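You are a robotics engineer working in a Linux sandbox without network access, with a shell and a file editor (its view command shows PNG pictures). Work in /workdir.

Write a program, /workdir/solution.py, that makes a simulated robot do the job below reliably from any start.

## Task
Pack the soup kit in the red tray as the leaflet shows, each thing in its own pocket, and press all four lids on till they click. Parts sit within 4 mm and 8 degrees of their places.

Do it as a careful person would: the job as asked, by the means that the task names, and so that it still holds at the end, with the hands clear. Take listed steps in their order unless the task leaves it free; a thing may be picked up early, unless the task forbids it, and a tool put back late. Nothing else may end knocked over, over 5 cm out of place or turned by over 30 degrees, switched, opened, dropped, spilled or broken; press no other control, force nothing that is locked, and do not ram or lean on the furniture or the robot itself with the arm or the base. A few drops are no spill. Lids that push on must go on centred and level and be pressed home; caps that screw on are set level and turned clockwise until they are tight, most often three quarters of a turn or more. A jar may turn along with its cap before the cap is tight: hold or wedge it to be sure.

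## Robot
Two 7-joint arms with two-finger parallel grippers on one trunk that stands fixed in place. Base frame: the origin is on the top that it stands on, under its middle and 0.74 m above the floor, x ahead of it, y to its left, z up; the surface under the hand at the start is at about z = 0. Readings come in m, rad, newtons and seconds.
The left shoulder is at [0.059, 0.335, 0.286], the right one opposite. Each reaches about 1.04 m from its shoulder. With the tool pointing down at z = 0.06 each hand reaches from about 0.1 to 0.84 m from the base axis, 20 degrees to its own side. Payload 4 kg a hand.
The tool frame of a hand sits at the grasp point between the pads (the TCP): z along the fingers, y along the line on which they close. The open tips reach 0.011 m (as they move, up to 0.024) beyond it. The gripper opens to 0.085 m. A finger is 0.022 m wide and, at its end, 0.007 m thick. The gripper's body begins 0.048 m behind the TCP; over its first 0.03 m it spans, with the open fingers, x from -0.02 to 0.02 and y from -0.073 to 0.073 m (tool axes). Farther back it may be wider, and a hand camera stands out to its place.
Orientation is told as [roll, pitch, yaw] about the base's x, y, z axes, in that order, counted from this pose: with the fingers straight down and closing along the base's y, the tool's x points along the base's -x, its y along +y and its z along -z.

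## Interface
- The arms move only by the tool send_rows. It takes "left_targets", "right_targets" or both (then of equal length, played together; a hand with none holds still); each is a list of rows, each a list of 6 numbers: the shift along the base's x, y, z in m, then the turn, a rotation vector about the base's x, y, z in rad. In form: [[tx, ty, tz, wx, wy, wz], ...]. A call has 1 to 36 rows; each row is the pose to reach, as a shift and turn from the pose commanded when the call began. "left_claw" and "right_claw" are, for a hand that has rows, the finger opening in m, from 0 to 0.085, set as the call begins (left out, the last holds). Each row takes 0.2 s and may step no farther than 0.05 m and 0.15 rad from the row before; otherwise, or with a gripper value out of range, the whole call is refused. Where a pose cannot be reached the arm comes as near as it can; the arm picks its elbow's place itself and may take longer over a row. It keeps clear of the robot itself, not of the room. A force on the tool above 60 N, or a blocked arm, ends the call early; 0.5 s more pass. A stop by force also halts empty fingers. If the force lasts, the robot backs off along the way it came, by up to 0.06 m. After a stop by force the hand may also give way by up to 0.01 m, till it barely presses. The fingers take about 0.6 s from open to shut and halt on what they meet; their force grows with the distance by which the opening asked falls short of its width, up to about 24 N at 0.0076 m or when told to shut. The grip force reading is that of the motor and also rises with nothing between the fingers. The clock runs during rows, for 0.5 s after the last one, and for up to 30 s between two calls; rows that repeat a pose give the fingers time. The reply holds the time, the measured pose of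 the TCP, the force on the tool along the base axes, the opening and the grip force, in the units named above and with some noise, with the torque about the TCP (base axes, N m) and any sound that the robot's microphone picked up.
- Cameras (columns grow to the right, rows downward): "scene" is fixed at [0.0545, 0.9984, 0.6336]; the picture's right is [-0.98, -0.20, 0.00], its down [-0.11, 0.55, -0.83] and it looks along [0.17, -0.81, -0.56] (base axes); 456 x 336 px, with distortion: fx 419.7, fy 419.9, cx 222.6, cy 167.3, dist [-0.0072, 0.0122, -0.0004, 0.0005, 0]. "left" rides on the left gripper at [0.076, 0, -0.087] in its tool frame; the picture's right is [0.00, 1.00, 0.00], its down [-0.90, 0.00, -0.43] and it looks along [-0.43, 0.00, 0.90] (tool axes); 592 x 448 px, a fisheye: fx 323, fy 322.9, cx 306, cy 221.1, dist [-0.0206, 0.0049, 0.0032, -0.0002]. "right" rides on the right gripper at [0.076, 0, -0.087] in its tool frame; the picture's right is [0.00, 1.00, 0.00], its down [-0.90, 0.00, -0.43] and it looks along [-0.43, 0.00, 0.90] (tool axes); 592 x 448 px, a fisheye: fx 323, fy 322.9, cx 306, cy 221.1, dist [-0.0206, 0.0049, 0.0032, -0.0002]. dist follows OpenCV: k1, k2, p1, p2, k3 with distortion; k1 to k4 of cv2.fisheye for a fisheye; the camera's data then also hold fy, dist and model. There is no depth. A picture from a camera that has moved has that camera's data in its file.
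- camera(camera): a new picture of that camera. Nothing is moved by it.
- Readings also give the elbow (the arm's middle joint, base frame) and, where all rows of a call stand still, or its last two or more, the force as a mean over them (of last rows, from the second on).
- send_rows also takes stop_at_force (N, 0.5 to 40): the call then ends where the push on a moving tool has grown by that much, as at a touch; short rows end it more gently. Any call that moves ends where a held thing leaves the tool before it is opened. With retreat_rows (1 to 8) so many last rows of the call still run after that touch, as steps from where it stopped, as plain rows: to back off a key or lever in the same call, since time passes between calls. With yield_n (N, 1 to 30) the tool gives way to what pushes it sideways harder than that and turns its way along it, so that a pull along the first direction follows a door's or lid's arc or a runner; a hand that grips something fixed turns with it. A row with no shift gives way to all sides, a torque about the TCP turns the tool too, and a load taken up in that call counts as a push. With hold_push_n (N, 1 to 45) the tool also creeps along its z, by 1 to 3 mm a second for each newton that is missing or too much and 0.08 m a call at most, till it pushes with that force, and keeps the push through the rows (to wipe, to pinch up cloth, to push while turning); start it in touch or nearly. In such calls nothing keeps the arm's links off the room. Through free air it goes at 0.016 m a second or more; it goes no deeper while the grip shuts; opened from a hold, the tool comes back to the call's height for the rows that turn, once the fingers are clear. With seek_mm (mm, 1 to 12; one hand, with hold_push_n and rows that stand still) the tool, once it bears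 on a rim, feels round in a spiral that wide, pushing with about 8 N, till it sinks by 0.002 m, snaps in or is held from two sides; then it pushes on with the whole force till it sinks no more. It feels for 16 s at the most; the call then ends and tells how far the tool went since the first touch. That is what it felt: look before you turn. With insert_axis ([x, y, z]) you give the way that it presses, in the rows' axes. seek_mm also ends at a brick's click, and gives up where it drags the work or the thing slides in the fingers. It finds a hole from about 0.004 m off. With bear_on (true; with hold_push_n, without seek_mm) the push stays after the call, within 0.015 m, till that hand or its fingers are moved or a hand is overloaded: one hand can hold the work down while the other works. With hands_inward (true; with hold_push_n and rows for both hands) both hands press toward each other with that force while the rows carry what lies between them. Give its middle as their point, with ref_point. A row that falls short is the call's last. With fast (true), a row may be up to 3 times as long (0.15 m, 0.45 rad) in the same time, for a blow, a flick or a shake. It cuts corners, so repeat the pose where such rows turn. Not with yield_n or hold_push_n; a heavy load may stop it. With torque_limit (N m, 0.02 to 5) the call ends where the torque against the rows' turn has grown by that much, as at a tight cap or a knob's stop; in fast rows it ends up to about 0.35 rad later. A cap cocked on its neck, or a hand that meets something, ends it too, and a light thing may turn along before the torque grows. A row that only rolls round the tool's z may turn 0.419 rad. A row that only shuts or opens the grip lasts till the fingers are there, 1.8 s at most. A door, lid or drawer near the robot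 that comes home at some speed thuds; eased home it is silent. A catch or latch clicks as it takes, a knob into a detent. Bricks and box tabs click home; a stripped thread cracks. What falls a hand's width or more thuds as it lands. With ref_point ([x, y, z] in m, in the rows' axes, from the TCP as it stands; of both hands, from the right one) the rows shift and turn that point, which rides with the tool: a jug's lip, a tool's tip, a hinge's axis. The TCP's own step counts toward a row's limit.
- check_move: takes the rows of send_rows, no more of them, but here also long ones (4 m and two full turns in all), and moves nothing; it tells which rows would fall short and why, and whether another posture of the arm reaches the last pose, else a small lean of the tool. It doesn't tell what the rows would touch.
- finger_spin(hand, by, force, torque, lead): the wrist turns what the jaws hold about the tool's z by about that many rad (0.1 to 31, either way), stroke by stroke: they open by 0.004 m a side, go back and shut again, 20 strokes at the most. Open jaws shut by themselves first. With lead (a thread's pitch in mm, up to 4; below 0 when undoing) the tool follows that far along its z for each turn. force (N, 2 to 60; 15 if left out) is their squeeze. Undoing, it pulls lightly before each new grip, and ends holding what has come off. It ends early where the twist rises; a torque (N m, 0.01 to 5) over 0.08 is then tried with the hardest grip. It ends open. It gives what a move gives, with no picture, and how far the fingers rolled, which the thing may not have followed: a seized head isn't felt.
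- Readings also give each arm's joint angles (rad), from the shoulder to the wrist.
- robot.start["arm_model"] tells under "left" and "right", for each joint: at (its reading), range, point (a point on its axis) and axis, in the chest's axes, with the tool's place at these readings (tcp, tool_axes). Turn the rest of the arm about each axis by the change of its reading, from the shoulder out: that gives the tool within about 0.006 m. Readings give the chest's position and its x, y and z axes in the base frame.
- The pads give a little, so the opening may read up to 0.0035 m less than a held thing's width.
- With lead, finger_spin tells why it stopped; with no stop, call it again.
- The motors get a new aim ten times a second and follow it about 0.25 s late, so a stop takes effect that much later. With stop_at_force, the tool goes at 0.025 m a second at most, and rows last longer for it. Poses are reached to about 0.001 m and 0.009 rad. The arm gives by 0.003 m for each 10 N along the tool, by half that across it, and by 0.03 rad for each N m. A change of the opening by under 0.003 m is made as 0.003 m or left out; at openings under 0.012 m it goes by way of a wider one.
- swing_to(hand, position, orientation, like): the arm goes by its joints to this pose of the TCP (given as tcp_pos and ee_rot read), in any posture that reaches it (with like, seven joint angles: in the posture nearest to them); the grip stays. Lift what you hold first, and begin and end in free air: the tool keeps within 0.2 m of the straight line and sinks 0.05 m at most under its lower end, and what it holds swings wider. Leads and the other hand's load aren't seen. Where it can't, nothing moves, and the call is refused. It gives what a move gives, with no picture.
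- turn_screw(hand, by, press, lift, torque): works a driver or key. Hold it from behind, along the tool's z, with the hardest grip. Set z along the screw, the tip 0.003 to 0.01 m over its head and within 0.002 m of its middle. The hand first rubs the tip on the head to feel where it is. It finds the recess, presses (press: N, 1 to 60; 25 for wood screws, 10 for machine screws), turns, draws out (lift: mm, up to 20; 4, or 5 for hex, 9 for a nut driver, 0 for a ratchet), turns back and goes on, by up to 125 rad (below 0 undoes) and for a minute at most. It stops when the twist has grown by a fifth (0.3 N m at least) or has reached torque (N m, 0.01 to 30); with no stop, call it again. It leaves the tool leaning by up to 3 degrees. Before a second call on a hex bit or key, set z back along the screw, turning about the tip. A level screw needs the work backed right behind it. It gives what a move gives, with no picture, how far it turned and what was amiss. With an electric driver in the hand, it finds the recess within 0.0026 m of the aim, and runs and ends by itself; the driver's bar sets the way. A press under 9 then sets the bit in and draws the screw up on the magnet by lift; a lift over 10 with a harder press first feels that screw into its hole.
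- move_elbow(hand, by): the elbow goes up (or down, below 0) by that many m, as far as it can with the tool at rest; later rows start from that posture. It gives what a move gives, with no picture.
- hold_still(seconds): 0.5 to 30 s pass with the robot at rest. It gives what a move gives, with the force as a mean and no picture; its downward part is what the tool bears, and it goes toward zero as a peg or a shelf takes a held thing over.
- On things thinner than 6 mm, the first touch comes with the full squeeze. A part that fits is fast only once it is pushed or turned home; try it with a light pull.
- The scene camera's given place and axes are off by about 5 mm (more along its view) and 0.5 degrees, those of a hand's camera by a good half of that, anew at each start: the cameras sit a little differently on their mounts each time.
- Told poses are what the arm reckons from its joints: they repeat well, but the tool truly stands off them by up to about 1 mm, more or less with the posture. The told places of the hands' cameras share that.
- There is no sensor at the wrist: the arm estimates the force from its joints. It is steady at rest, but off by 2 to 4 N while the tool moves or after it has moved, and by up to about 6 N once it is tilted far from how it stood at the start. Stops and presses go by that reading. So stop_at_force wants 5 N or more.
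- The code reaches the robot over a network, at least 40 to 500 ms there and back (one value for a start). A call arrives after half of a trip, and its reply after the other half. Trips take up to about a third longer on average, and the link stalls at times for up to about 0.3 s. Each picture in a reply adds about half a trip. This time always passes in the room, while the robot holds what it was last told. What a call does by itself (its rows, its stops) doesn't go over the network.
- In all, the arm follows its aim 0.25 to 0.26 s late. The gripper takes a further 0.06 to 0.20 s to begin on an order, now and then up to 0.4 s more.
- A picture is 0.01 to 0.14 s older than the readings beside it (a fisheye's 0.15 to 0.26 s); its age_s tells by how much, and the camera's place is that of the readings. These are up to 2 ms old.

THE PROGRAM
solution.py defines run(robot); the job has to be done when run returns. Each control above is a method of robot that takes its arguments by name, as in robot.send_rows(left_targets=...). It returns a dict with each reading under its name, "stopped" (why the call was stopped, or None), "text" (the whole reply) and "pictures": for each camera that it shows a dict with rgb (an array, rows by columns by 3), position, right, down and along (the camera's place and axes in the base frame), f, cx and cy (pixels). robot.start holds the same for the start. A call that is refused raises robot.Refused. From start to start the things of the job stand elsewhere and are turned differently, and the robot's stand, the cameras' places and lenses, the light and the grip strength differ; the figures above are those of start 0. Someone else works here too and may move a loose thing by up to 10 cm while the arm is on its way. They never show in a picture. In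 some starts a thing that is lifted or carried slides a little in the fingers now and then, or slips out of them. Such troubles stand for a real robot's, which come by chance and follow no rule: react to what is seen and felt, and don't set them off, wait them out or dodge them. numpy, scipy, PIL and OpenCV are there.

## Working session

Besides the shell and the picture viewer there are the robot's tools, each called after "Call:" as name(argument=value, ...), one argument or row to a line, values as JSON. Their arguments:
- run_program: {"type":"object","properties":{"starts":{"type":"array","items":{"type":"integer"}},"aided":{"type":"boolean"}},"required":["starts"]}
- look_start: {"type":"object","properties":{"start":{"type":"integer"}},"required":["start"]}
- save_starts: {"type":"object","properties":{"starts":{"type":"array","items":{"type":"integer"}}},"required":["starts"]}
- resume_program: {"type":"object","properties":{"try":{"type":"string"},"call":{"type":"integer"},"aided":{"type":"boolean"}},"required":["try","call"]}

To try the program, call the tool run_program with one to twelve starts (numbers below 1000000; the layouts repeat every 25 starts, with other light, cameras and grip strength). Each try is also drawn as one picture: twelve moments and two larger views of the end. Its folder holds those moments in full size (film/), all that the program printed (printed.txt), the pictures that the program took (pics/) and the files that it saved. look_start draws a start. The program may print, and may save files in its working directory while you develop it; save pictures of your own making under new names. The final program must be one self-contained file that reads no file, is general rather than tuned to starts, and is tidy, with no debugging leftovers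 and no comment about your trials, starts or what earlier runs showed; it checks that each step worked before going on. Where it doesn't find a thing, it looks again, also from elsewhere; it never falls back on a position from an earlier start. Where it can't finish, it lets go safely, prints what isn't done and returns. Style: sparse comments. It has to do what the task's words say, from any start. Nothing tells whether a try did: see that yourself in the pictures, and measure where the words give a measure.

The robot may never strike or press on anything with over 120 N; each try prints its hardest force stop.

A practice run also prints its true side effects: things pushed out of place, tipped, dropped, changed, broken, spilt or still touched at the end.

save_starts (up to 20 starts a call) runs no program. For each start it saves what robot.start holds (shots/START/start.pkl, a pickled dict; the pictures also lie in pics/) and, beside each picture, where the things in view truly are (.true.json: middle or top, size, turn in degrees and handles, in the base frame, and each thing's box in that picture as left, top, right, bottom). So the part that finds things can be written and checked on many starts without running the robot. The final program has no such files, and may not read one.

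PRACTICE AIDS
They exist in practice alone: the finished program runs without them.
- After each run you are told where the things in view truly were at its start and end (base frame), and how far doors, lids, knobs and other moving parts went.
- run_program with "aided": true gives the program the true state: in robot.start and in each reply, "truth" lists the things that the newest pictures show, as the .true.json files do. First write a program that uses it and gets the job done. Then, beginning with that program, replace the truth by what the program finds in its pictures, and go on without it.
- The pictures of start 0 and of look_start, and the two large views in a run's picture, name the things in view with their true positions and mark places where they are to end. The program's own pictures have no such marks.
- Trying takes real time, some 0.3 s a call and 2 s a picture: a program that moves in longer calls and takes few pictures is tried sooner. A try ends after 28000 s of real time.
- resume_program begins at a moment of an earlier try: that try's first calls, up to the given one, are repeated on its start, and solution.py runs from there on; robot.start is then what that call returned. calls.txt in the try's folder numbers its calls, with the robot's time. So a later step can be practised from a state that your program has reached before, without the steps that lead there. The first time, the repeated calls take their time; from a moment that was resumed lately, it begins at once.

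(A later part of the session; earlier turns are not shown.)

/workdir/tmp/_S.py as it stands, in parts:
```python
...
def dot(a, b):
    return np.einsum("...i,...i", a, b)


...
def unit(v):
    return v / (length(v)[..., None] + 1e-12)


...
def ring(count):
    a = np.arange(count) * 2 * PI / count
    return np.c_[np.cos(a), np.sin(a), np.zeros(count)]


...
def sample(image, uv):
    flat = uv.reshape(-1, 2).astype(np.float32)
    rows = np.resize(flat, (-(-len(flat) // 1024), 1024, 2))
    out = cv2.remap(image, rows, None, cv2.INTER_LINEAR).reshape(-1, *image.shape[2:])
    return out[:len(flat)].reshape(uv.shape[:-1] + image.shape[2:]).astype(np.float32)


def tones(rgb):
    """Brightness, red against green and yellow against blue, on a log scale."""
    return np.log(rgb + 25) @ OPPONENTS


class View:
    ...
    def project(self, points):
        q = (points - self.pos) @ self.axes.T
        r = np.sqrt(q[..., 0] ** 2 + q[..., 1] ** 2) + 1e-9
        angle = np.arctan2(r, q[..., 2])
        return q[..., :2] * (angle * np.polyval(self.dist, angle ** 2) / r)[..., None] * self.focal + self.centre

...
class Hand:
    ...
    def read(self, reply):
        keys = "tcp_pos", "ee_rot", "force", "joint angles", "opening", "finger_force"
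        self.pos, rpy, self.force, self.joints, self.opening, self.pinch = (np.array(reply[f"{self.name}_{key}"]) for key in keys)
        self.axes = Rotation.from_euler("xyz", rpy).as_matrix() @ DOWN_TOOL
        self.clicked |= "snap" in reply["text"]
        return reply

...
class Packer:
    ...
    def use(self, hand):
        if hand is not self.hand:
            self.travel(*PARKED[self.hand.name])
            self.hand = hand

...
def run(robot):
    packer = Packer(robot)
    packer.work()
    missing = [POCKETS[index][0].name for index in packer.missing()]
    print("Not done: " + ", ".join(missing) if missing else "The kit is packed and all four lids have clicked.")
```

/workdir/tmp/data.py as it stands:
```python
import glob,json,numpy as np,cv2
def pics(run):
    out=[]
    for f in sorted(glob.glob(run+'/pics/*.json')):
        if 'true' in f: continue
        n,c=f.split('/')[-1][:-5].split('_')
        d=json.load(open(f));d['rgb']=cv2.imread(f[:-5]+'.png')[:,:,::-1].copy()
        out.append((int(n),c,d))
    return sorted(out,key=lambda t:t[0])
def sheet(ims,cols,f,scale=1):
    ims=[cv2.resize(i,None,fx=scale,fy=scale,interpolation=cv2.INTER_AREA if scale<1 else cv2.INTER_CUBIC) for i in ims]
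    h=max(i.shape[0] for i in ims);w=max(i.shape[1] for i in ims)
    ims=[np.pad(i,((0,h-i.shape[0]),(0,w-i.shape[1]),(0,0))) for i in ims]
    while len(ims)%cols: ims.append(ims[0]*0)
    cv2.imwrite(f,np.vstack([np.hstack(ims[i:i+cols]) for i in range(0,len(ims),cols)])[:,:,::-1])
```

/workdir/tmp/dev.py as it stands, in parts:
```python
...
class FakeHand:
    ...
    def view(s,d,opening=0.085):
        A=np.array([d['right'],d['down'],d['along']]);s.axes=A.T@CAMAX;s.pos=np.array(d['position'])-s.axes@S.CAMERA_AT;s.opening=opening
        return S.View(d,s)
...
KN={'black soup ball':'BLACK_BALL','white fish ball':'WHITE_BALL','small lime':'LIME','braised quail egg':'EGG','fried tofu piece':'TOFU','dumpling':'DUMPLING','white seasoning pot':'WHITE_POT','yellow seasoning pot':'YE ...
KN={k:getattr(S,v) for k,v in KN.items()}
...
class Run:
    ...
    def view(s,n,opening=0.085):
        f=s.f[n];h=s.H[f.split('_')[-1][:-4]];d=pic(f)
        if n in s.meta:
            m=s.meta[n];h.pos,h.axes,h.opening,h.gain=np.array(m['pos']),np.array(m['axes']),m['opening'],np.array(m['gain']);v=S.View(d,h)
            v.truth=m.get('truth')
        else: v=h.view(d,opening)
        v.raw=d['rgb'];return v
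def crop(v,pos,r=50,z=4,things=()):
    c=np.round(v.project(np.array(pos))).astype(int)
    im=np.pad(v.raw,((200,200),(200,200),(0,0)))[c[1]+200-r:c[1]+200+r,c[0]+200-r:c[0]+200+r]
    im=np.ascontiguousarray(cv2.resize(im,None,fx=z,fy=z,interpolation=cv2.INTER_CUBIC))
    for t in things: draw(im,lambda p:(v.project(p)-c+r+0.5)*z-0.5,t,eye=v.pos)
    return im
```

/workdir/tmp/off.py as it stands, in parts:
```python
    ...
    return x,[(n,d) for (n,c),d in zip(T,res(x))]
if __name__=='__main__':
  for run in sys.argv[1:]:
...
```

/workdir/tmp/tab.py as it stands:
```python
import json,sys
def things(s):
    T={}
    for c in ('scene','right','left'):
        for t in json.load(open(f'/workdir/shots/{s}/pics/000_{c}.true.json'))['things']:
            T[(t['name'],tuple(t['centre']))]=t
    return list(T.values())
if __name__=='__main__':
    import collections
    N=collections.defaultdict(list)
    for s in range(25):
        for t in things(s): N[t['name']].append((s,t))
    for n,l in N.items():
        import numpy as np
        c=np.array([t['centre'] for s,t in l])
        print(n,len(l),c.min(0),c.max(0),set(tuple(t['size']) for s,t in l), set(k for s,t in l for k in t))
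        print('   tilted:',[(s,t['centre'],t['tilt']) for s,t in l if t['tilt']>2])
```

Call:
run_program(
  starts=[1,9,18,21,22,4,14],
  aided=true,
)

```text
start 1: the program ran to its end; ended at 604 s after 315 calls; force stops 0; side effects: none; picture: runs/045_start1/film.png
truly, at the start (base frame, m): black soup ball middle [0.223, 0.283, 0.023], turned -129.0 degrees; black soup ball middle [0.147, 0.288, 0.013], turned -58.0 degrees; black soup ball middle [0.156, 0.461, 0.013], turned 84.0 degrees; white fish ball middle [0.311, 0.334, 0.023], turned -89.0 degrees; white fish ball middle [0.312, 0.407, 0.023], turned -78.0 degrees; white fish ball middle [0.31, 0.479, 0.023], turned -83.0 degrees; fried tofu piece middle [0.391, 0.331, 0.022], turned -115.0 degrees; fried tofu piece middle [0.455, 0.472, 0.022], turned -27.0 degrees; dumpling middle [0.48, 0.366, 0.024], turned -164.0 degrees; dumpling middle [0.458, 0.422, 0.024], turned 5.0 degrees; small lime middle [0.328, 0.566, 0.013], turned 56.0 degrees; braised quail egg middle [0.55, 0.453, 0.011], turned 51.0 degrees; white seasoning pot middle [0.24, 0.209, 0.023], turned -136.0 degrees; yellow seasoning pot middle [0.161, 0.104, 0.013], turned 84.0 degrees; blue seasoning pot middle [0.15, 0.383, 0.013], turned -151.0 degrees; pot lid middle [0.252, -0.064, 0.015], turned 73.0 degrees
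truly, at the end (base frame, m): black soup ball middle [0.223, 0.283, 0.023], turned -129.0 degrees; black soup ball middle [0.147, 0.288, 0.013], turned -58.0 degrees; black soup ball middle [0.156, 0.461, 0.013], turned 84.0 degrees; white fish ball middle [0.311, 0.334, 0.023], turned -89.0 degrees; white fish ball middle [0.312, 0.407, 0.023], turned -78.0 degrees; white fish ball middle [0.31, 0.479, 0.023], turned -83.0 degrees; fried tofu piece middle [0.391, 0.331, 0.022], turned -115.0 degrees; fried tofu piece middle [0.455, 0.472, 0.022], turned -27.0 degrees; dumpling middle [0.48, 0.366, 0.024], turned -164.0 degrees; dumpling middle [0.458, 0.422, 0.024], turned 5.0 degrees; small lime middle [0.328, 0.566, 0.013], turned 56.0 degrees; braised quail egg middle [0.55, 0.453, 0.011], turned 51.0 degrees; white seasoning pot middle [0.24, 0.209, 0.023], turned -136.0 degrees; yellow seasoning pot middle [0.161, 0.104, 0.013], turned 84.0 degrees; blue seasoning pot middle [0.15, 0.383, 0.013], turned -151.0 degrees; pot lid middle [0.252, -0.064, 0.015], turned 73.0 degrees
167 Trouble the arm falls short of its aim
calls 315 t 604.0 cpu 66

start 9: the program ran to its end; ended at 532 s after 285 calls; force stops 0; side effects: none; picture: runs/045_start9/film.png
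truly, at the start (base frame, m): black soup ball middle [0.262, 0.171, 0.023], turned 116.0 degrees; black soup ball middle [0.162, 0.33, 0.013], turned -155.0 degrees; black soup ball middle [0.23, 0.482, 0.023], turned -78.0 degrees; white fish ball middle [0.311, 0.334, 0.023], turned -89.0 degrees; white fish ball middle [0.312, 0.407, 0.023], turned -78.0 degrees; white fish ball middle [0.134, 0.493, 0.013], turned 24.0 degrees; fried tofu piece middle [0.391, 0.331, 0.022], turned -115.0 degrees; fried tofu piece middle [0.484, 0.516, 0.022], turned 97.0 degrees; dumpling middle [0.49, 0.323, 0.024], turned -74.0 degrees; dumpling middle [0.403, 0.41, 0.024], turned 77.0 degrees; small lime middle [0.348, 0.592, 0.013], turned -175.0 degrees; braised quail egg middle [0.574, 0.419, 0.012], turned -97.0 degrees; white seasoning pot middle [0.171, 0.419, 0.013], turned 71.0 degrees; yellow seasoning pot middle [0.213, 0.064, 0.023], turned 125.0 degrees; blue seasoning pot middle [0.183, 0.264, 0.02], turned -49.0 degrees; pot lid middle [0.216, -0.019, 0.015], turned 178.0 degrees
truly, at the end (base frame, m): black soup ball middle [0.162, 0.33, 0.013], turned -155.0 degrees; black soup ball middle [0.23, 0.482, 0.023], turned -78.0 degrees; white fish ball middle [0.311, 0.334, 0.023], turned -89.0 degrees; white fish ball middle [0.312, 0.407, 0.023], turned -78.0 degrees; white fish ball middle [0.134, 0.493, 0.013], turned 24.0 degrees; fried tofu piece middle [0.391, 0.331, 0.022], turned -115.0 degrees; fried tofu piece middle [0.484, 0.516, 0.022], turned 97.0 degrees; dumpling middle [0.49, 0.323, 0.024], turned -74.0 degrees; dumpling middle [0.403, 0.41, 0.024], turned 77.0 degrees; small lime middle [0.348, 0.592, 0.013], turned -175.0 degrees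; braised quail egg middle [0.574, 0.419, 0.012], turned -97.0 degrees; white seasoning pot middle [0.171, 0.419, 0.013], turned 71.0 degrees; yellow seasoning pot middle [0.213, 0.064, 0.023], turned 125.0 degrees; blue seasoning pot middle [0.183, 0.264, 0.02], turned -49.0 degrees; pot lid middle [0.216, -0.019, 0.015], turned 178.0 degrees; pot lid middle [0.218, -0.09, 0.015], turned -74.0 degrees
116 Trouble stopped in row 9 (left hand): the arm was blocked (hand on something outside); the commanded pose is now the measured one
calls 285 t 532.2 cpu 71

start 18: the program ran to its end; ended at 573 s after 310 calls; force stops 0; side effects: none; picture: runs/045_start18/film.png
truly, at the start (base frame, m): black soup ball middle [0.174, 0.201, 0.013], turned 155.0 degrees; black soup ball middle [0.152, 0.377, 0.013], turned -109.0 degrees; black soup ball middle [0.229, 0.382, 0.023], turned -78.0 degrees; white fish ball middle [0.311, 0.235, 0.023], turned -89.0 degrees; white fish ball middle [0.142, 0.13, 0.013], turned 103.0 degrees; white fish ball middle [0.31, 0.379, 0.023], turned -83.0 degrees; fried tofu piece middle [0.391, 0.231, 0.022], turned -115.0 degrees; fried tofu piece middle [0.391, 0.304, 0.022], turned -99.0 degrees; dumpling middle [0.466, 0.253, 0.024], turned 29.0 degrees; dumpling middle [0.446, 0.454, 0.014], turned 179.0 degrees; small lime middle [0.314, 0.438, 0.013], turned 0.0 degrees; braised quail egg middle [0.497, 0.393, 0.022], turned -103.0 degrees; white seasoning pot middle [0.16, 0.071, 0.013], turned 29.0 degrees; yellow seasoning pot middle [0.161, -0.048, 0.013], turned -140.0 degrees; blue seasoning pot middle [0.299, 0.288, 0.023], turned 68.0 degrees; pot lid middle [0.219, -0.15, 0.015], turned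 -136.0 degrees
truly, at the end (base frame, m): black soup ball middle [0.174, 0.201, 0.013], turned 155.0 degrees; black soup ball middle [0.152, 0.377, 0.013], turned -109.0 degrees; black soup ball middle [0.229, 0.382, 0.023], turned -78.0 degrees; white fish ball middle [0.311, 0.235, 0.023], turned -89.0 degrees; white fish ball middle [0.142, 0.13, 0.013], turned 103.0 degrees; white fish ball middle [0.31, 0.379, 0.023], turned -83.0 degrees; fried tofu piece middle [0.391, 0.231, 0.022], turned -115.0 degrees; fried tofu piece middle [0.391, 0.304, 0.022], turned -99.0 degrees; dumpling middle [0.466, 0.253, 0.024], turned 29.0 degrees; dumpling middle [0.446, 0.454, 0.014], turned 179.0 degrees; small lime middle [0.314, 0.438, 0.013], turned 0.0 degrees; braised quail egg middle [0.497, 0.393, 0.022], turned -103.0 degrees; white seasoning pot middle [0.16, 0.071, 0.013], turned 29.0 degrees; yellow seasoning pot middle [0.161, -0.048, 0.013], turned -140.0 degrees; blue seasoning pot middle [0.299, 0.288, 0.023], turned 68.0 degrees; pot lid middle [0.219, -0.15, 0.015], turned -136.0 degrees
calls 310 t 572.8 cpu 67

start 21: the program ran to its end; ended at 580 s after 310 calls; force stops 0; side effects: none; picture: runs/045_start21/film.png
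truly, at the start (base frame, m): black soup ball middle [0.258, 0.309, 0.023], turned -101.0 degrees; black soup ball middle [0.138, 0.475, 0.013], turned -84.0 degrees; black soup ball middle [0.155, 0.311, 0.013], turned -162.0 degrees; white fish ball middle [0.152, 0.182, 0.013], turned -178.0 degrees; white fish ball middle [0.312, 0.407, 0.023], turned -78.0 degrees; white fish ball middle [0.31, 0.479, 0.023], turned -83.0 degrees; fried tofu piece middle [0.391, 0.331, 0.022], turned -115.0 degrees; fried tofu piece middle [0.503, 0.534, 0.017], turned -98.0 degrees; dumpling middle [0.491, 0.328, 0.024], turned 131.0 degrees; dumpling middle [0.545, 0.464, 0.014], turned 101.0 degrees; small lime middle [0.313, 0.553, 0.013], turned 155.0 degrees; braised quail egg middle [0.438, 0.486, 0.022], turned -93.0 degrees; white seasoning pot middle [0.168, 0.249, 0.013], turned -75.0 degrees; yellow seasoning pot middle [0.179, -0.078, 0.018], turned 160.0 degrees; blue seasoning pot middle [0.146, 0.397, 0.013], turned 168.0 degrees; pot lid middle [0.119, 0.032, 0.005], turned 117.0 degrees
truly, at the end (base frame, m): black soup ball middle [0.258, 0.309, 0.023], turned -101.0 degrees; black soup ball middle [0.138, 0.475, 0.013], turned -84.0 degrees; black soup ball middle [0.155, 0.311, 0.013], turned -162.0 degrees; white fish ball middle [0.152, 0.182, 0.013], turned -178.0 degrees; white fish ball middle [0.312, 0.407, 0.023], turned -78.0 degrees; white fish ball middle [0.31, 0.479, 0.023], turned -83.0 degrees; fried tofu piece middle [0.391, 0.331, 0.022], turned -115.0 degrees; fried tofu piece middle [0.503, 0.534, 0.017], turned -98.0 degrees; dumpling middle [0.491, 0.328, 0.024], turned 131.0 degrees; dumpling middle [0.545, 0.464, 0.014],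 turned 101.0 degrees; small lime middle [0.313, 0.553, 0.013], turned 155.0 degrees; braised quail egg middle [0.438, 0.486, 0.022], turned -93.0 degrees; white seasoning pot middle [0.168, 0.249, 0.013], turned -75.0 degrees; blue seasoning pot middle [0.146, 0.397, 0.013], turned 168.0 degrees; pot lid middle [0.119, 0.032, 0.005], turned 117.0 degrees; pot lid middle [0.229, 0.03, 0.015], turned 78.0 degrees
165 Trouble the arm falls short of its aim
calls 310 t 580.1 cpu 71

start 22: the program ran to its end; ended at 542 s after 301 calls; force stops 0; side effects: none; picture: runs/045_start22/film.png
truly, at the start (base frame, m): black soup ball middle [0.296, 0.247, 0.023], turned 165.0 degrees; black soup ball middle [0.229, 0.307, 0.023], turned -93.0 degrees; black soup ball middle [0.229, 0.382, 0.023], turned -78.0 degrees; white fish ball middle [0.136, 0.1, 0.013], turned 92.0 degrees; white fish ball middle [0.312, 0.308, 0.023], turned -78.0 degrees; white fish ball middle [0.31, 0.379, 0.023], turned -83.0 degrees; fried tofu piece middle [0.38, 0.25, 0.022], turned -115.0 degrees; fried tofu piece middle [0.474, 0.357, 0.022], turned 175.0 degrees; dumpling middle [0.454, 0.27, 0.024], turned -116.0 degrees; dumpling middle [0.479, 0.455, 0.014], turned 171.0 degrees; small lime middle [0.178, 0.429, 0.013], turned 71.0 degrees; braised quail egg middle [0.529, 0.313, 0.011], turned -131.0 degrees; white seasoning pot middle [0.165, 0.262, 0.013], turned -133.0 degrees; yellow seasoning pot middle [0.198, 0.053, 0.023], turned -15.0 degrees; blue seasoning pot middle [0.173, 0.172, 0.013], turned 99.0 degrees; pot lid middle [0.145, -0.054, 0.005], turned -149.0 degrees
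truly, at the end (base frame, m): black soup ball middle [0.296, 0.247, 0.023], turned 165.0 degrees; black soup ball middle [0.229, 0.307, 0.023], turned -93.0 degrees; black soup ball middle [0.229, 0.382, 0.023], turned -78.0 degrees; white fish ball middle [0.136, 0.1, 0.013], turned 92.0 degrees; white fish ball middle [0.312, 0.308, 0.023], turned -78.0 degrees; white fish ball middle [0.31, 0.379, 0.023], turned -83.0 degrees; fried tofu piece middle [0.38, 0.25, 0.022], turned -115.0 degrees; fried tofu piece middle [0.474, 0.357, 0.022], turned 175.0 degrees; dumpling middle [0.454, 0.27, 0.024], turned -116.0 degrees; dumpling middle [0.479, 0.455, 0.014], turned 171.0 degrees; small lime middle [0.178, 0.429, 0.013], turned 71.0 degrees; braised quail egg middle [0.529, 0.313, 0.011], turned -131.0 degrees; white seasoning pot middle [0.165, 0.262, 0.013], turned -133.0 degrees; yellow seasoning pot middle [0.198, 0.053, 0.023], turned -15.0 degrees; blue seasoning pot middle [0.173, 0.172, 0.013], turned 99.0 degrees; pot lid middle [0.145, -0.054, 0.005], turned -149.0 degrees
calls 301 t 541.8 cpu 65

start 4: the program ran to its end; ended at 664 s after 314 calls; force stops 0; side effects: none; picture: runs/045_start4/film.png
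truly, at the start (base frame, m): black soup ball middle [0.245, 0.222, 0.023], turned 147.0 degrees; black soup ball middle [0.139, 0.264, 0.013], turned 106.0 degrees; black soup ball middle [0.15, 0.337, 0.013], turned -159.0 degrees; white fish ball middle [0.311, 0.335, 0.023], turned -89.0 degrees; white fish ball middle [0.312, 0.408, 0.023], turned -78.0 degrees; white fish ball middle [0.31, 0.479, 0.023], turned -83.0 degrees; fried tofu piece middle [0.391, 0.331, 0.022], turned -115.0 degrees; fried tofu piece middle [0.525, 0.42, 0.018], turned 176.0 degrees; dumpling middle [0.477, 0.361, 0.024], turned 132.0 degrees; dumpling middle [0.465, 0.414, 0.024], turned -2.0 degrees; small lime middle [0.369, 0.534, 0.013], turned -173.0 degrees; braised quail egg middle [0.489, 0.485, 0.022], turned -37.0 degrees; white seasoning pot middle [0.172, 0.2, 0.013], turned 44.0 degrees; yellow seasoning pot middle [0.131, -0.04, 0.013], turned 172.0 degrees; blue seasoning pot middle [0.244, 0.491, 0.023], turned -29.0 degrees; pot lid middle [0.134, 0.117, 0.005], turned -100.0 degrees
truly, at the end (base frame, m): black soup ball middle [0.245, 0.222, 0.023], turned 147.0 degrees; black soup ball middle [0.139, 0.264, 0.013], turned 106.0 degrees; black soup ball middle [0.15, 0.337, 0.013], turned -159.0 degrees; white fish ball middle [0.311, 0.335, 0.023], turned -89.0 degrees; white fish ball middle [0.312, 0.408, 0.023], turned -78.0 degrees; white fish ball middle [0.31, 0.479, 0.023], turned -83.0 degrees; fried tofu piece middle [0.391, 0.331, 0.022], turned -115.0 degrees; fried tofu piece middle [0.525, 0.42, 0.018], turned 176.0 degrees; dumpling middle [0.477, 0.361, 0.024], turned 132.0 degrees; dumpling middle [0.465, 0.414, 0.024], turned -2.0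 degrees; small lime middle [0.369, 0.534, 0.013], turned -173.0 degrees; braised quail egg middle [0.489, 0.485, 0.022], turned -37.0 degrees; white seasoning pot middle [0.172, 0.2, 0.013], turned 44.0 degrees; yellow seasoning pot middle [0.131, -0.04, 0.013], turned 172.0 degrees; blue seasoning pot middle [0.244, 0.491, 0.023], turned -29.0 degrees; pot lid middle [0.134, 0.117, 0.005], turned -100.0 degrees
calls 314 t 662.9 cpu 67

start 14: the program ran to its end; ended at 560 s after 304 calls; force stops 0; side effects: none; picture: runs/045_start14/film.png
truly, at the start (base frame, m): black soup ball middle [0.137, 0.28, 0.013], turned 105.0 degrees; black soup ball middle [0.229, 0.407, 0.023], turned -93.0 degrees; black soup ball middle [0.229, 0.482, 0.023], turned -78.0 degrees; white fish ball middle [0.311, 0.335, 0.023], turned -89.0 degrees; white fish ball middle [0.152, 0.445, 0.013], turned -135.0 degrees; white fish ball middle [0.156, 0.342, 0.013], turned -36.0 degrees; fried tofu piece middle [0.38, 0.339, 0.022], turned 159.0 degrees; fried tofu piece middle [0.391, 0.404, 0.022], turned -99.0 degrees; dumpling middle [0.472, 0.33, 0.024], turned -91.0 degrees; dumpling middle [0.507, 0.424, 0.024], turned 66.0 degrees; small lime middle [0.384, 0.461, 0.023], turned 123.0 degrees; braised quail egg middle [0.543, 0.519, 0.011], turned 76.0 degrees; white seasoning pot middle [0.227, 0.22, 0.023], turned 141.0 degrees; yellow seasoning pot middle [0.221, 0.074, 0.023], turned -74.0 degrees; blue seasoning pot middle [0.138, 0.188, 0.013], turned -91.0 degrees; pot lid middle [0.254, -0.115, 0.015], turned -96.0 degrees
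truly, at the end (base frame, m): black soup ball middle [0.137, 0.28, 0.013], turned 105.0 degrees; black soup ball middle [0.229, 0.407, 0.023], turned -93.0 degrees; black soup ball middle [0.229, 0.482, 0.023], turned -78.0 degrees; white fish ball middle [0.311, 0.335, 0.023], turned -89.0 degrees; white fish ball middle [0.152, 0.445, 0.013], turned -135.0 degrees; white fish ball middle [0.156, 0.342, 0.013], turned -36.0 degrees; fried tofu piece middle [0.38, 0.339, 0.022], turned 159.0 degrees; fried tofu piece middle [0.391, 0.404, 0.022], turned -99.0 degrees; dumpling middle [0.472, 0.33, 0.024], turned -91.0 degrees; dumpling middle [0.507, 0.424, 0.024], turned 66.0 degrees; small lime middle [0.384, 0.461, 0.023], turned 123.0 degrees; braised quail egg middle [0.543, 0.519, 0.011], turned 76.0 degrees; white seasoning pot middle [0.227, 0.22, 0.023], turned 141.0 degrees; yellow seasoning pot middle [0.221, 0.074, 0.023], turned -74.0 degrees; blue seasoning pot middle [0.138, 0.188, 0.013], turned -91.0 degrees; pot lid middle [0.254, -0.115, 0.015], turned -96.0 degrees
calls 304 t 560.0 cpu 68
```

```bash
cd /workdir; for s in 1 9 18 21 22 4 14; do echo == $s; grep BALL runs/045_start$s/log.txt | awk '{k=$4" "$5; sub(/\[.*/,"",k); split($0,a,"miss "); split(a[2],b," "); key=$(NF-6) $(NF-5); if(key!=last){printf "\n%s %s %s: ", k, $(NF-6),$(NF-5); last=key}; printf "%s/%s ", b[1], b[3]}'; echo; done; awk '$1>=100 && $1<=120' runs/045_start9/log.txt | cut -c1-200; grep -E "^(11[3-6]) " runs/045_start9/texts.txt | cut -c1-400;  grep -E "^(16[3-7]) " runs/045_start{1,21}/texts.txt | cut -c1-500
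```

```text
== 1

lime  [0.3284, 0.56553,: 13/222 4/161 22/160 26/165 8/220 4/161 
egg  [0.55049, 0.45347,: 8/173 4/161 4/161 12/172 4/160 21/173 
black ball [0.15691, 0.46037,: 4/161 12/170 8/220 15/237 
black ball [0.14841, 0.28759,: 17/226 37/186 50/177 25/225 23/225 3/167 
black ball [0.22455, 0.28214,: 3/167 14/166 14/167 27/165 8/166 4/167 
white ball [0.31085, 0.47922,: 4/162 4/161 4/211 26/160 25/161 4/160 
white ball [0.31302, 0.40725,: 4/161 4/161 4/161 26/160 26/160 4/161 
white ball [0.31325, 0.33343,: 25/166 27/166 27/166 8/166 14/166 4/167 
== 9

lime  [0.34853, 0.59228,: 3/170 3/170 16/198 27/173 25/173 3/170 
black ball [0.16312, 0.3297,: 17/230 42/189 50/170 50/170 49/170 4/169 
black ball [0.23003, 0.48254,: 17/217 14/170 3/220 27/169 25/169 3/170 
black ball [0.26351, 0.17009,: 8/170 9/169 8/170 4/170 9/169 4/170 
white ball [0.31279, 0.40749,: 3/170 3/170 3/169 27/170 27/169 3/170 
white ball [0.31241, 0.33355,: 25/170 27/170 27/169 9/170 9/169 4/170 
white ball [0.13569, 0.49261,: 33/230 53/192 56/181 53/181 42/188 14/230 
== 18

black ball [0.17335, 0.20028,: 8/180 8/180 27/175 3/171 8/181 3/170 
lime  [0.31355, 0.43766,: 45/182 42/182 46/182 43/189 3/170 3/171 
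egg  [0.49627, 0.39271,: 3/166 3/167 3/167 13/167 3/167 7/168 
black ball [0.15125, 0.37664,: 24/230 46/189 53/181 54/182 33/230 15/230 
black ball [0.22941, 0.38198,: 24/217 26/170 31/170 42/171 3/171 3/171 
white ball [0.31132, 0.23354,: 3/171 8/170 7/171 7/171 13/171 3/171 
white ball [0.31043, 0.37897,: 39/170 38/170 42/171 8/171 3/171 3/171 
white ball [0.14216, 0.12941,: 3/171 3/170 27/174 3/171 26/175 3/171 
== 21

egg  [0.43774, 0.48663,: 3/168 3/167 3/167 12/167 3/166 3/168 
lime  [0.31261, 0.5537,: 3/167 10/196 26/171 26/172 14/177 3/167 
black ball [0.13837, 0.4754,: 3/167 12/178 13/227 15/194 
black ball [0.15516, 0.31149,: 4/169 23/179 60/179 24/279 17/229 14/229 
black ball [0.25798, 0.30912,: 9/169 27/169 27/170 27/169 9/168 4/170 
white ball [0.31268, 0.40779,: 49/170 43/170 48/170 13/168 4/170 4/169 
white ball [0.31079, 0.47991,: 3/166 3/168 3/217 26/167 25/166 3/167 
white ball [0.15239, 0.18264,: 9/180 8/179 27/173 4/169 8/178 4/170 
== 22

lime  [0.17783, 0.42981,: 24/224 46/175 42/176 46/176 32/223 14/224 
egg  [0.52852, 0.31366,: 49/165 50/165 49/165 4/164 4/164 24/164 
black ball [0.2958, 0.24853,: 4/164 13/164 8/165 8/164 8/164 4/163 
black ball [0.22981, 0.3833,: 24/212 40/164 40/164 42/164 4/164 4/164 
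black ball [0.22973, 0.30754,: 8/163 26/165 26/164 26/164 8/164 4/164 
white ball [0.31023, 0.38045,: 32/163 39/164 41/164 8/163 4/164 4/164 
white ball [0.31211, 0.30875,: 13/163 26/163 26/164 8/164 8/163 4/163 
white ball [0.13602, 0.10188,: 4/164 4/164 7/174 13/173 25/168 4/163 
== 4

egg  [0.48739, 0.48543,: 4/171 4/171 4/172 14/171 3/171 8/171 
lime  [0.36779, 0.53401,: 4/172 4/170 3/171 8/181 13/181 3/172 
black ball [0.13888, 0.26415,: 3/166 33/175 50/226 17/226 24/226 3/166 
black ball [0.24507, 0.22306,: 3/167 8/166 13/167 12/167 7/167 3/166 
black ball [0.15005, 0.3374,: 18/225 47/185 53/177 55/177 33/225 14/226 
white ball [0.30922, 0.47927,: 4/171 4/171 4/221 27/171 25/170 4/171 
white ball [0.31147, 0.40758,: 4/170 4/171 3/171 27/172 27/171 4/171 
white ball [0.31119, 0.33508,: 25/166 26/167 26/166 7/167 7/167 3/166 
== 14

lime  [0.38339, 0.46212,: 2/167 2/168 2/167 13/169 7/167 2/167 
egg  [0.54242, 0.51962,: 7/180 2/168 2/167 7/180 3/166 23/179 
black ball [0.13734, 0.28045,: 16/232 38/192 51/184 25/231 24/231 3/173 
black ball [0.22934, 0.48328,: 18/213 13/168 2/217 25/167 24/168 2/167 
black ball [0.22974, 0.40684,: 24/220 38/174 39/174 50/173 34/180 16/220 
white ball [0.31144, 0.33468,: 24/220 25/174 26/174 7/174 7/174 2/173 
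white ball [0.15642, 0.34234,: 18/231 46/191 52/185 48/173 34/232 16/231 
white ball [0.15228, 0.44552,: 24/232 46/185 41/185 45/185 33/231 16/231 
 102  206.6  BALL lime [0.34853, 0.59228, 0.013] miss 27 dist 173
 107  220.2  BALL lime [0.34853, 0.59228, 0.013] miss 25 dist 173
 110  224.9  BALL lime [0.34853, 0.59228, 0.013] miss 3 dist 170
 110  224.9  plan [<left off [ 0.  0. 19.] pitch 0>, [[574.5 419.4  30.5], ax(yaw 75 slant 0)], True] 
 110  224.9  use left
 111  228.4  grip 35.2 -> at [353.4 583.9 102.8] ax(yaw 120 slant 34) F [-0.2 -0.9  0.1] open 35.6/0.2N 
 115  233.7  locate <egg [574.9 419.1  11.5] tilt 0 yaw 0 s0.82> | true braised quail egg [-0.9 -0.1  0.5] 
 116  237.7  STOPPED stopped in row 9 (left hand): the arm was blocked (hand on something outside); the commanded pose is now the measured one
 116  237.7  PRINT Trouble stopped in row 9 (left hand): the arm was blocked (hand on something outside); the commanded pose is now the measured one
 116  237.7  plan [<right off [-3.  0. 19.] pitch 12>, [[170.2 329.4  31. ], ax(yaw 180 slant 12)], False] 
 116  237.7  use right
 120  251.7  grip 40.0 -> at [ 399.7 -400.   300. ] ax(yaw 180 slant 0) F [-1.1  0.4 -1.3] open 40.3/0.1N 
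116 send_rows ['the left wrist leant on something, up to 34 N', 'hardest press of base, trunk or arm so far: 33 N', 'stops so far: 1', 'stopped in row 9 (left hand): the arm was blocked (hand on something outside); the commanded pose is now the measured one']
runs/045_start1/texts.txt:163 send_rows ['left hand out of reach, approached as far as the arm can: row 3 (row 3: joint 4 at its end (1 is at the shoulder); short by 0.003 m and 0.017 rad)']
runs/045_start1/texts.txt:165 send_rows ['left hand out of reach, approached as far as the arm can: row 2 (row 2: joint 4 at its end (1 is at the shoulder); short by 0.01 m and 0.07 rad)']
runs/045_start1/texts.txt:167 send_rows ['left hand out of reach, approached as far as the arm can: row 1 (row 1: joint 4 at its end (1 is at the shoulder); short by 0.006 m and 0.035 rad)']
runs/045_start21/texts.txt:163 send_rows ['left hand out of reach, approached as far as the arm can: row 1 (row 1: joint 4 at its end (1 is at the shoulder); short by 0.004 m and 0.035 rad)']
runs/045_start21/texts.txt:165 send_rows ['left hand out of reach, approached as far as the arm can: row 1 (row 1: joint 4 at its end (1 is at the shoulder); short by 0.004 m and 0.035 rad)']
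```

```bash
cd /workdir; grep -l "leant\|hardest press" runs/*/texts.txt; cat > tmp/sil.py <<'E'
from dev import *
import re
def ballsets(run):
    R=Run(run);out=[];cur=None
    for l in open(run+'/log.txt'):
        if ' locate <' in l: cur=None;top=max(n for n in R.meta if n<=int(l.split()[0]))
        m=re.match(r'\s*(\d+).*BALL (.*) \[(.*)\] miss',l)
        if m:
            if cur is None:
                cur=dict(name=m[2],pos=np.array(eval(m[3])),ns=[top]);out.append(cur)
            cur['ns'].append(int(m[1]))
    for c in out:
        c['views']=[R.view(n) for n in c['ns']]
        o=min(c['views'][0].truth,key=lambda o:np.linalg.norm(o['centre']-c['pos']));c['tilt']=o['tilt'];c['yaw']=o['yaw'];c['run']=run.split('start')[1]
        c['kind']=[k for k in KN.values() if k.name==c['name']][0]
    return out
if __name__=='__main__':
    rows=[]
    for s in (1,9,18,21,22,4,14):
        for c in ballsets('/workdir/runs/045_start%d'%s):
            if c['tilt']>3:
                ims=[crop(v,c['pos'],r=40,z=2) for v in c['views']]
                cv2.putText(ims[0],'%s t%d'%(s,c['tilt']),(2,12),0,.4,(255,255,0))
                rows.append(np.hstack(ims+[0*ims[0]]*(7-len(ims))))
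    cv2.imwrite('o.png',np.vstack(rows)[:,:,::-1])
E
cd tmp; python3 sil.py
```

```text
runs/045_start9/texts.txt
```

View /workdir/tmp/o.png

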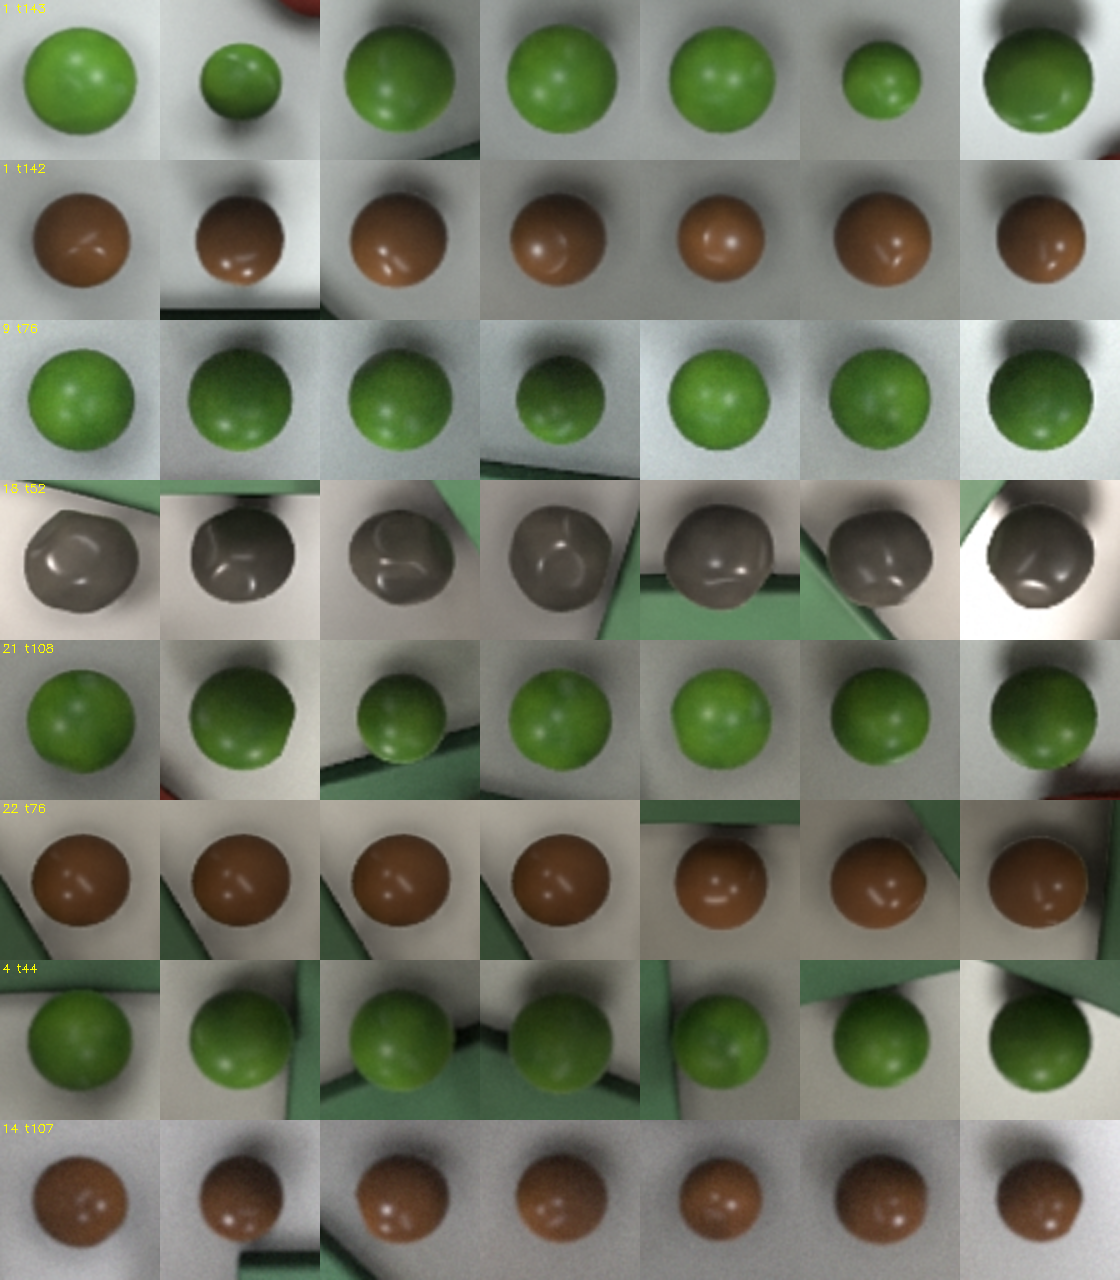

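```bash
cd /workdir/tmp; cat > sil2.py <<'E'
from sil import *
import matplotlib; matplotlib.use('Agg'); import matplotlib.pyplot as plt
def radii(v,pos,R0,N=72):
    pos=pos.copy()
    for it in range(3):
        ray=S.unit(pos-v.pos);a=S.unit(np.cross(ray,[0.6,0.8,0]));b=np.cross(ray,a)
        u=S.ring(N)[:,:1]*a+S.ring(N)[:,1:2]*b
        r=R0+np.arange(-0.0035,0.0031,0.0001)
        uv=v.project(pos+r[None,:,None]*u[:,None])
        rgb=S.sample(v.rgb,uv)
        t=S.tones(rgb)*[0.5,1,1]
        g=np.linalg.norm(t[:,6:]-t[:,:-6],axis=2)
        k=g.argmax(1)
        w=np.clip(g-g.max(1,keepdims=True)*0.6,0,None)*(abs(np.arange(g.shape[1])-k[:,None])<10)
        rr=w@r[3:-3]/w.sum(1)
        A=np.c_[S.ring(N)[:,:2],np.ones(N)];W=np.ones(N)
        for _ in range(10):
            x=np.linalg.lstsq(A*W[:,None],rr*W,rcond=None)[0];W=1/np.sqrt(1+((rr-A@x)/0.0002)**2)
        pos=pos+x[0]*a+x[1]*b
    return u,rr-A[:,:2]@x[:2],g.max(1)
if __name__=='__main__':
  C=[c for s in (1,9,18,21,22,4,14) for c in ballsets('/workdir/runs/045_start%d'%s) if c['kind'] in (S.EGG,S.LIME)]
  fig,ax=plt.subplots(len(C),1,figsize=(14,1.3*len(C)))
  for c,x in zip(C,ax):
    for i,v in enumerate(c['views']):
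        u,r,g=radii(v,c['pos'],c['kind'].half[0]);x.plot(np.arange(72)+i*75,r*1000,'.-',ms=2)
    x.set_ylabel('%s %s\nt%d'%(c['run'],c['name'],c['tilt']));x.set_ylim(c['kind'].half[0]*1000-2,c['kind'].half[0]*1000+1.2);x.grid()
  plt.tight_layout(pad=0.2);plt.savefig('o.png',dpi=85)
E
python3 sil2.py 2>&1 | tail -3
```

```text
    import matplotlib; matplotlib.use('Agg'); import matplotlib.pyplot as plt
    ^^^^^^^^^^^^^^^^^
ModuleNotFoundError: No module named 'matplotlib'
```

```bash
cd /workdir/tmp; python3 - <<'E'
s=open('sil2.py').read()
s=s.replace("import matplotlib; matplotlib.use('Agg'); import matplotlib.pyplot as plt\n","")
s=s[:s.index("  fig,ax")]+'''  rows=[]
  for c in C:
    im=np.full((100,1150,3),255,'u1');R0=c['kind'].half[0]
    for y in range(-2,2): cv2.line(im,(0,int(35-y*30)),(1150,int(35-y*30)),(200,200,200) if y else (120,120,120))
    for i,v in enumerate(c['views']):
        u,r,g=radii(v,c['pos'],R0);cv2.polylines(im,[np.c_[80+np.arange(72)*2+i*152,35-(r-R0)*30000].astype(np.int32)],False,(200,0,0))
    cv2.putText(im,'%s %s t%d'%(c['run'],c['name'],c['tilt']),(0,20),0,.4,(0,0,0));rows.append(im)
  cv2.imwrite('o.png',np.vstack(rows))
'''
open('sil2.py','w').write(s)
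E
python3 sil2.py 2>&1 | tail -3
```

```text
(no output)
```

View /workdir/tmp/o.png

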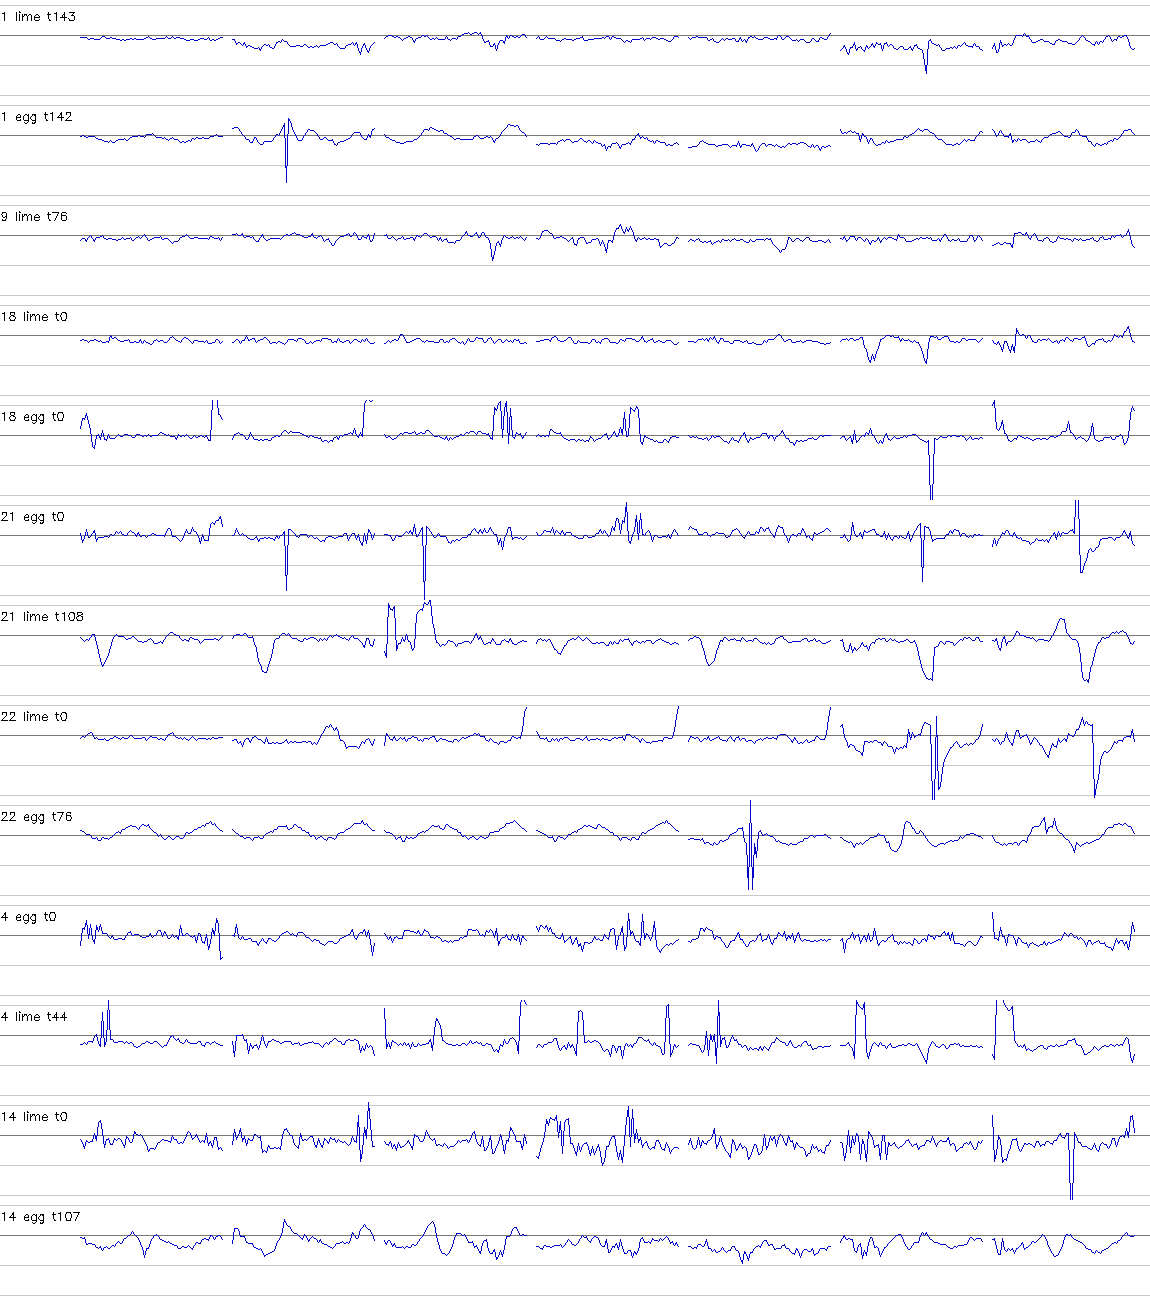

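```bash
cd /workdir/tmp; cat > sil3.py <<'E'
from sil import *
import pickle
def radii(v,pos,R0,N=72):
    pos=pos.copy()
    for it in range(3):
        ray=S.unit(pos-v.pos);a=S.unit(np.cross(ray,[0.6,0.8,0]));b=np.cross(ray,a)
        u=S.ring(N)[:,:1]*a+S.ring(N)[:,1:2]*b
        s=R0/np.linalg.norm(pos-v.pos);u=u*np.sqrt(1-s*s)-ray*s
        r=R0+np.arange(-0.0035,0.0031,0.0001)
        rgb=S.sample(v.rgb,v.project(pos+r[None,:,None]*u[:,None]))
        rgb=(np.roll(rgb,1,0)+2*rgb+np.roll(rgb,-1,0))/4
        ins=rgb[:,:8].mean(1);out=rgb[:,-8:].mean(1)
        # colour direction blind to shadows on the background
        o=S.unit(out);d=S.unit(ins-S.dot(ins,o)[:,None]*o)
        p=S.dot(rgb,d[:,None])
        g=p[:,:-8]-p[:,8:]
        k=g.argmax(1)
        w=np.clip(g-g.max(1,keepdims=True)*0.5,0,None)*(abs(np.arange(g.shape[1])-k[:,None])<12)
        rr=w@r[4:-4]/(w.sum(1)+1e-9)
        A=np.c_[S.ring(N)[:,:2],np.ones(N)];W=np.ones(N)
        for _ in range(10):
            x=np.linalg.lstsq(A*W[:,None],rr*W,rcond=None)[0];W=1/np.sqrt(1+((rr-A@x)/0.0002)**2)
        pos=pos+x[0]*a+x[1]*b
    return u,rr-A@x,g.max(1)
if __name__=='__main__':
  C=[c for s in (1,9,18,21,22,4,14) for c in ballsets('/workdir/runs/045_start%d'%s) if c['kind'] in (S.EGG,S.LIME)]
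  rows=[]
  for c in C:
    # equirectangular map of the residuals
    im=np.full((180,360,3),128,'u1');R0=c['kind'].half[0]
    for i,v in enumerate(c['views']):
        u,r,g=radii(v,c['pos'],R0)
        for a,b in zip(u,r):
            col=np.clip([255+min(b,0)*300000,255-abs(b)*300000,255-max(b,0)*300000],0,255)
            cv2.circle(im,(int(np.degrees(np.arctan2(a[1],a[0]))%360),int(np.degrees(np.arccos(a[2])))),3,col.tolist(),-1)
    cv2.line(im,(0,180-c['tilt']),(360,180-c['tilt']),(0,200,0))
    cv2.putText(im,'%s %s t%d'%(c['run'],c['name'],c['tilt']),(0,12),0,.45,(0,0,0));rows.append(np.pad(im,((2,2),(2,2),(0,0))))
  rows+=[0*rows[0]]*(-len(rows)%3)
  cv2.imwrite('o.png',np.vstack([np.hstack(rows[i:i+3]) for i in range(0,len(rows),3)]))
E
python3 sil3.py 2>&1 | tail -3
```

```text
(no output)
```

View /workdir/tmp/o.png

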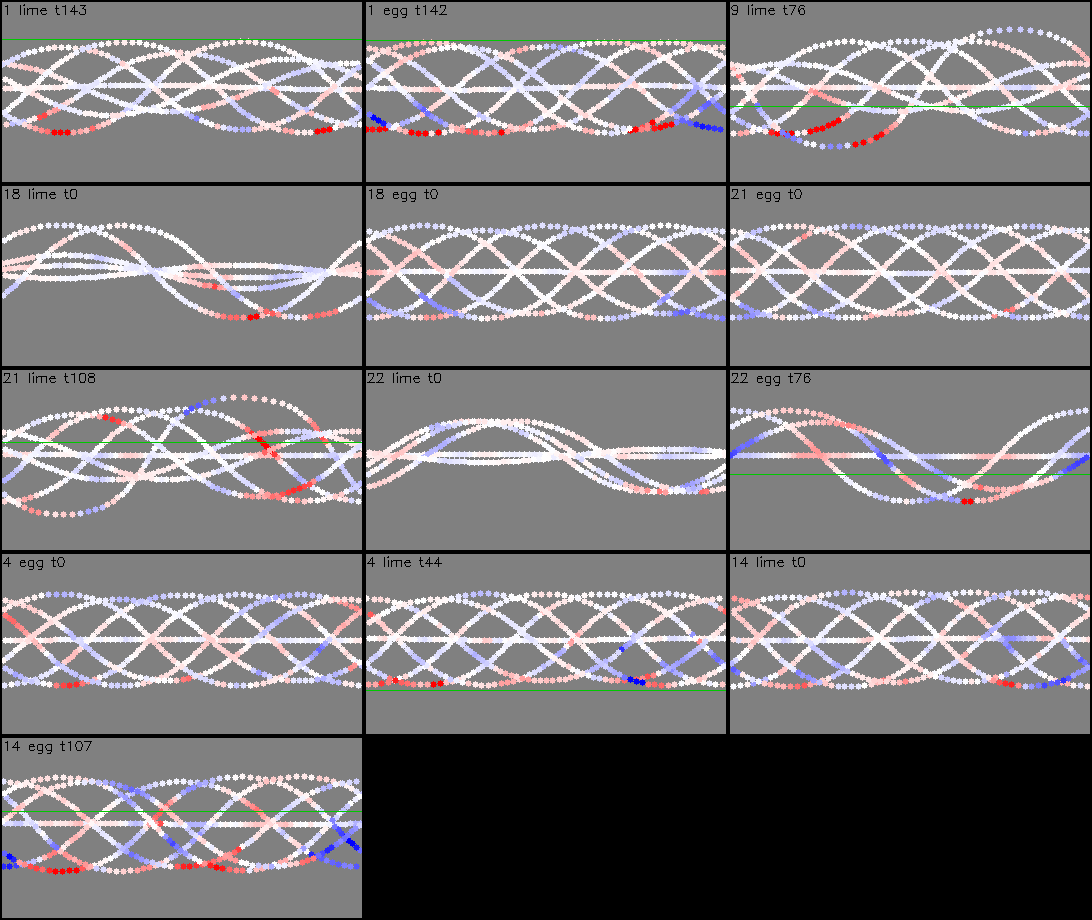

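```bash
cd /workdir/tmp; cat > t2.py <<'E'
from sil import *
rows=[]
for s in (1,9,21,4,18):
    for c in ballsets('/workdir/runs/045_start%d'%s):
        if c['kind'] is S.LIME:
            ims=[]
            for v in c['views']:
                r=int(323*0.0155/np.linalg.norm(v.pos-c['pos']))+2
                im=cv2.resize(crop(v,c['pos'],r=r,z=4),(200,200),interpolation=cv2.INTER_CUBIC).astype('f4')
                g=np.log(cv2.GaussianBlur(im[...,1],(0,0),2)+10);g=g-0.75*cv2.GaussianBlur(g,(0,0),14)
                ims.append(u8(128+(g-np.median(g[60:140,60:140]))*600))
            cv2.putText(ims[0],'%s t%d'%(s,c['tilt']),(2,12),0,.4,0)
            rows.append(np.hstack(ims+[0*ims[0]]*(7-len(ims))))
cv2.imwrite('o.png',np.vstack(rows))
E
python3 t2.py
```

```text
(no output)
```

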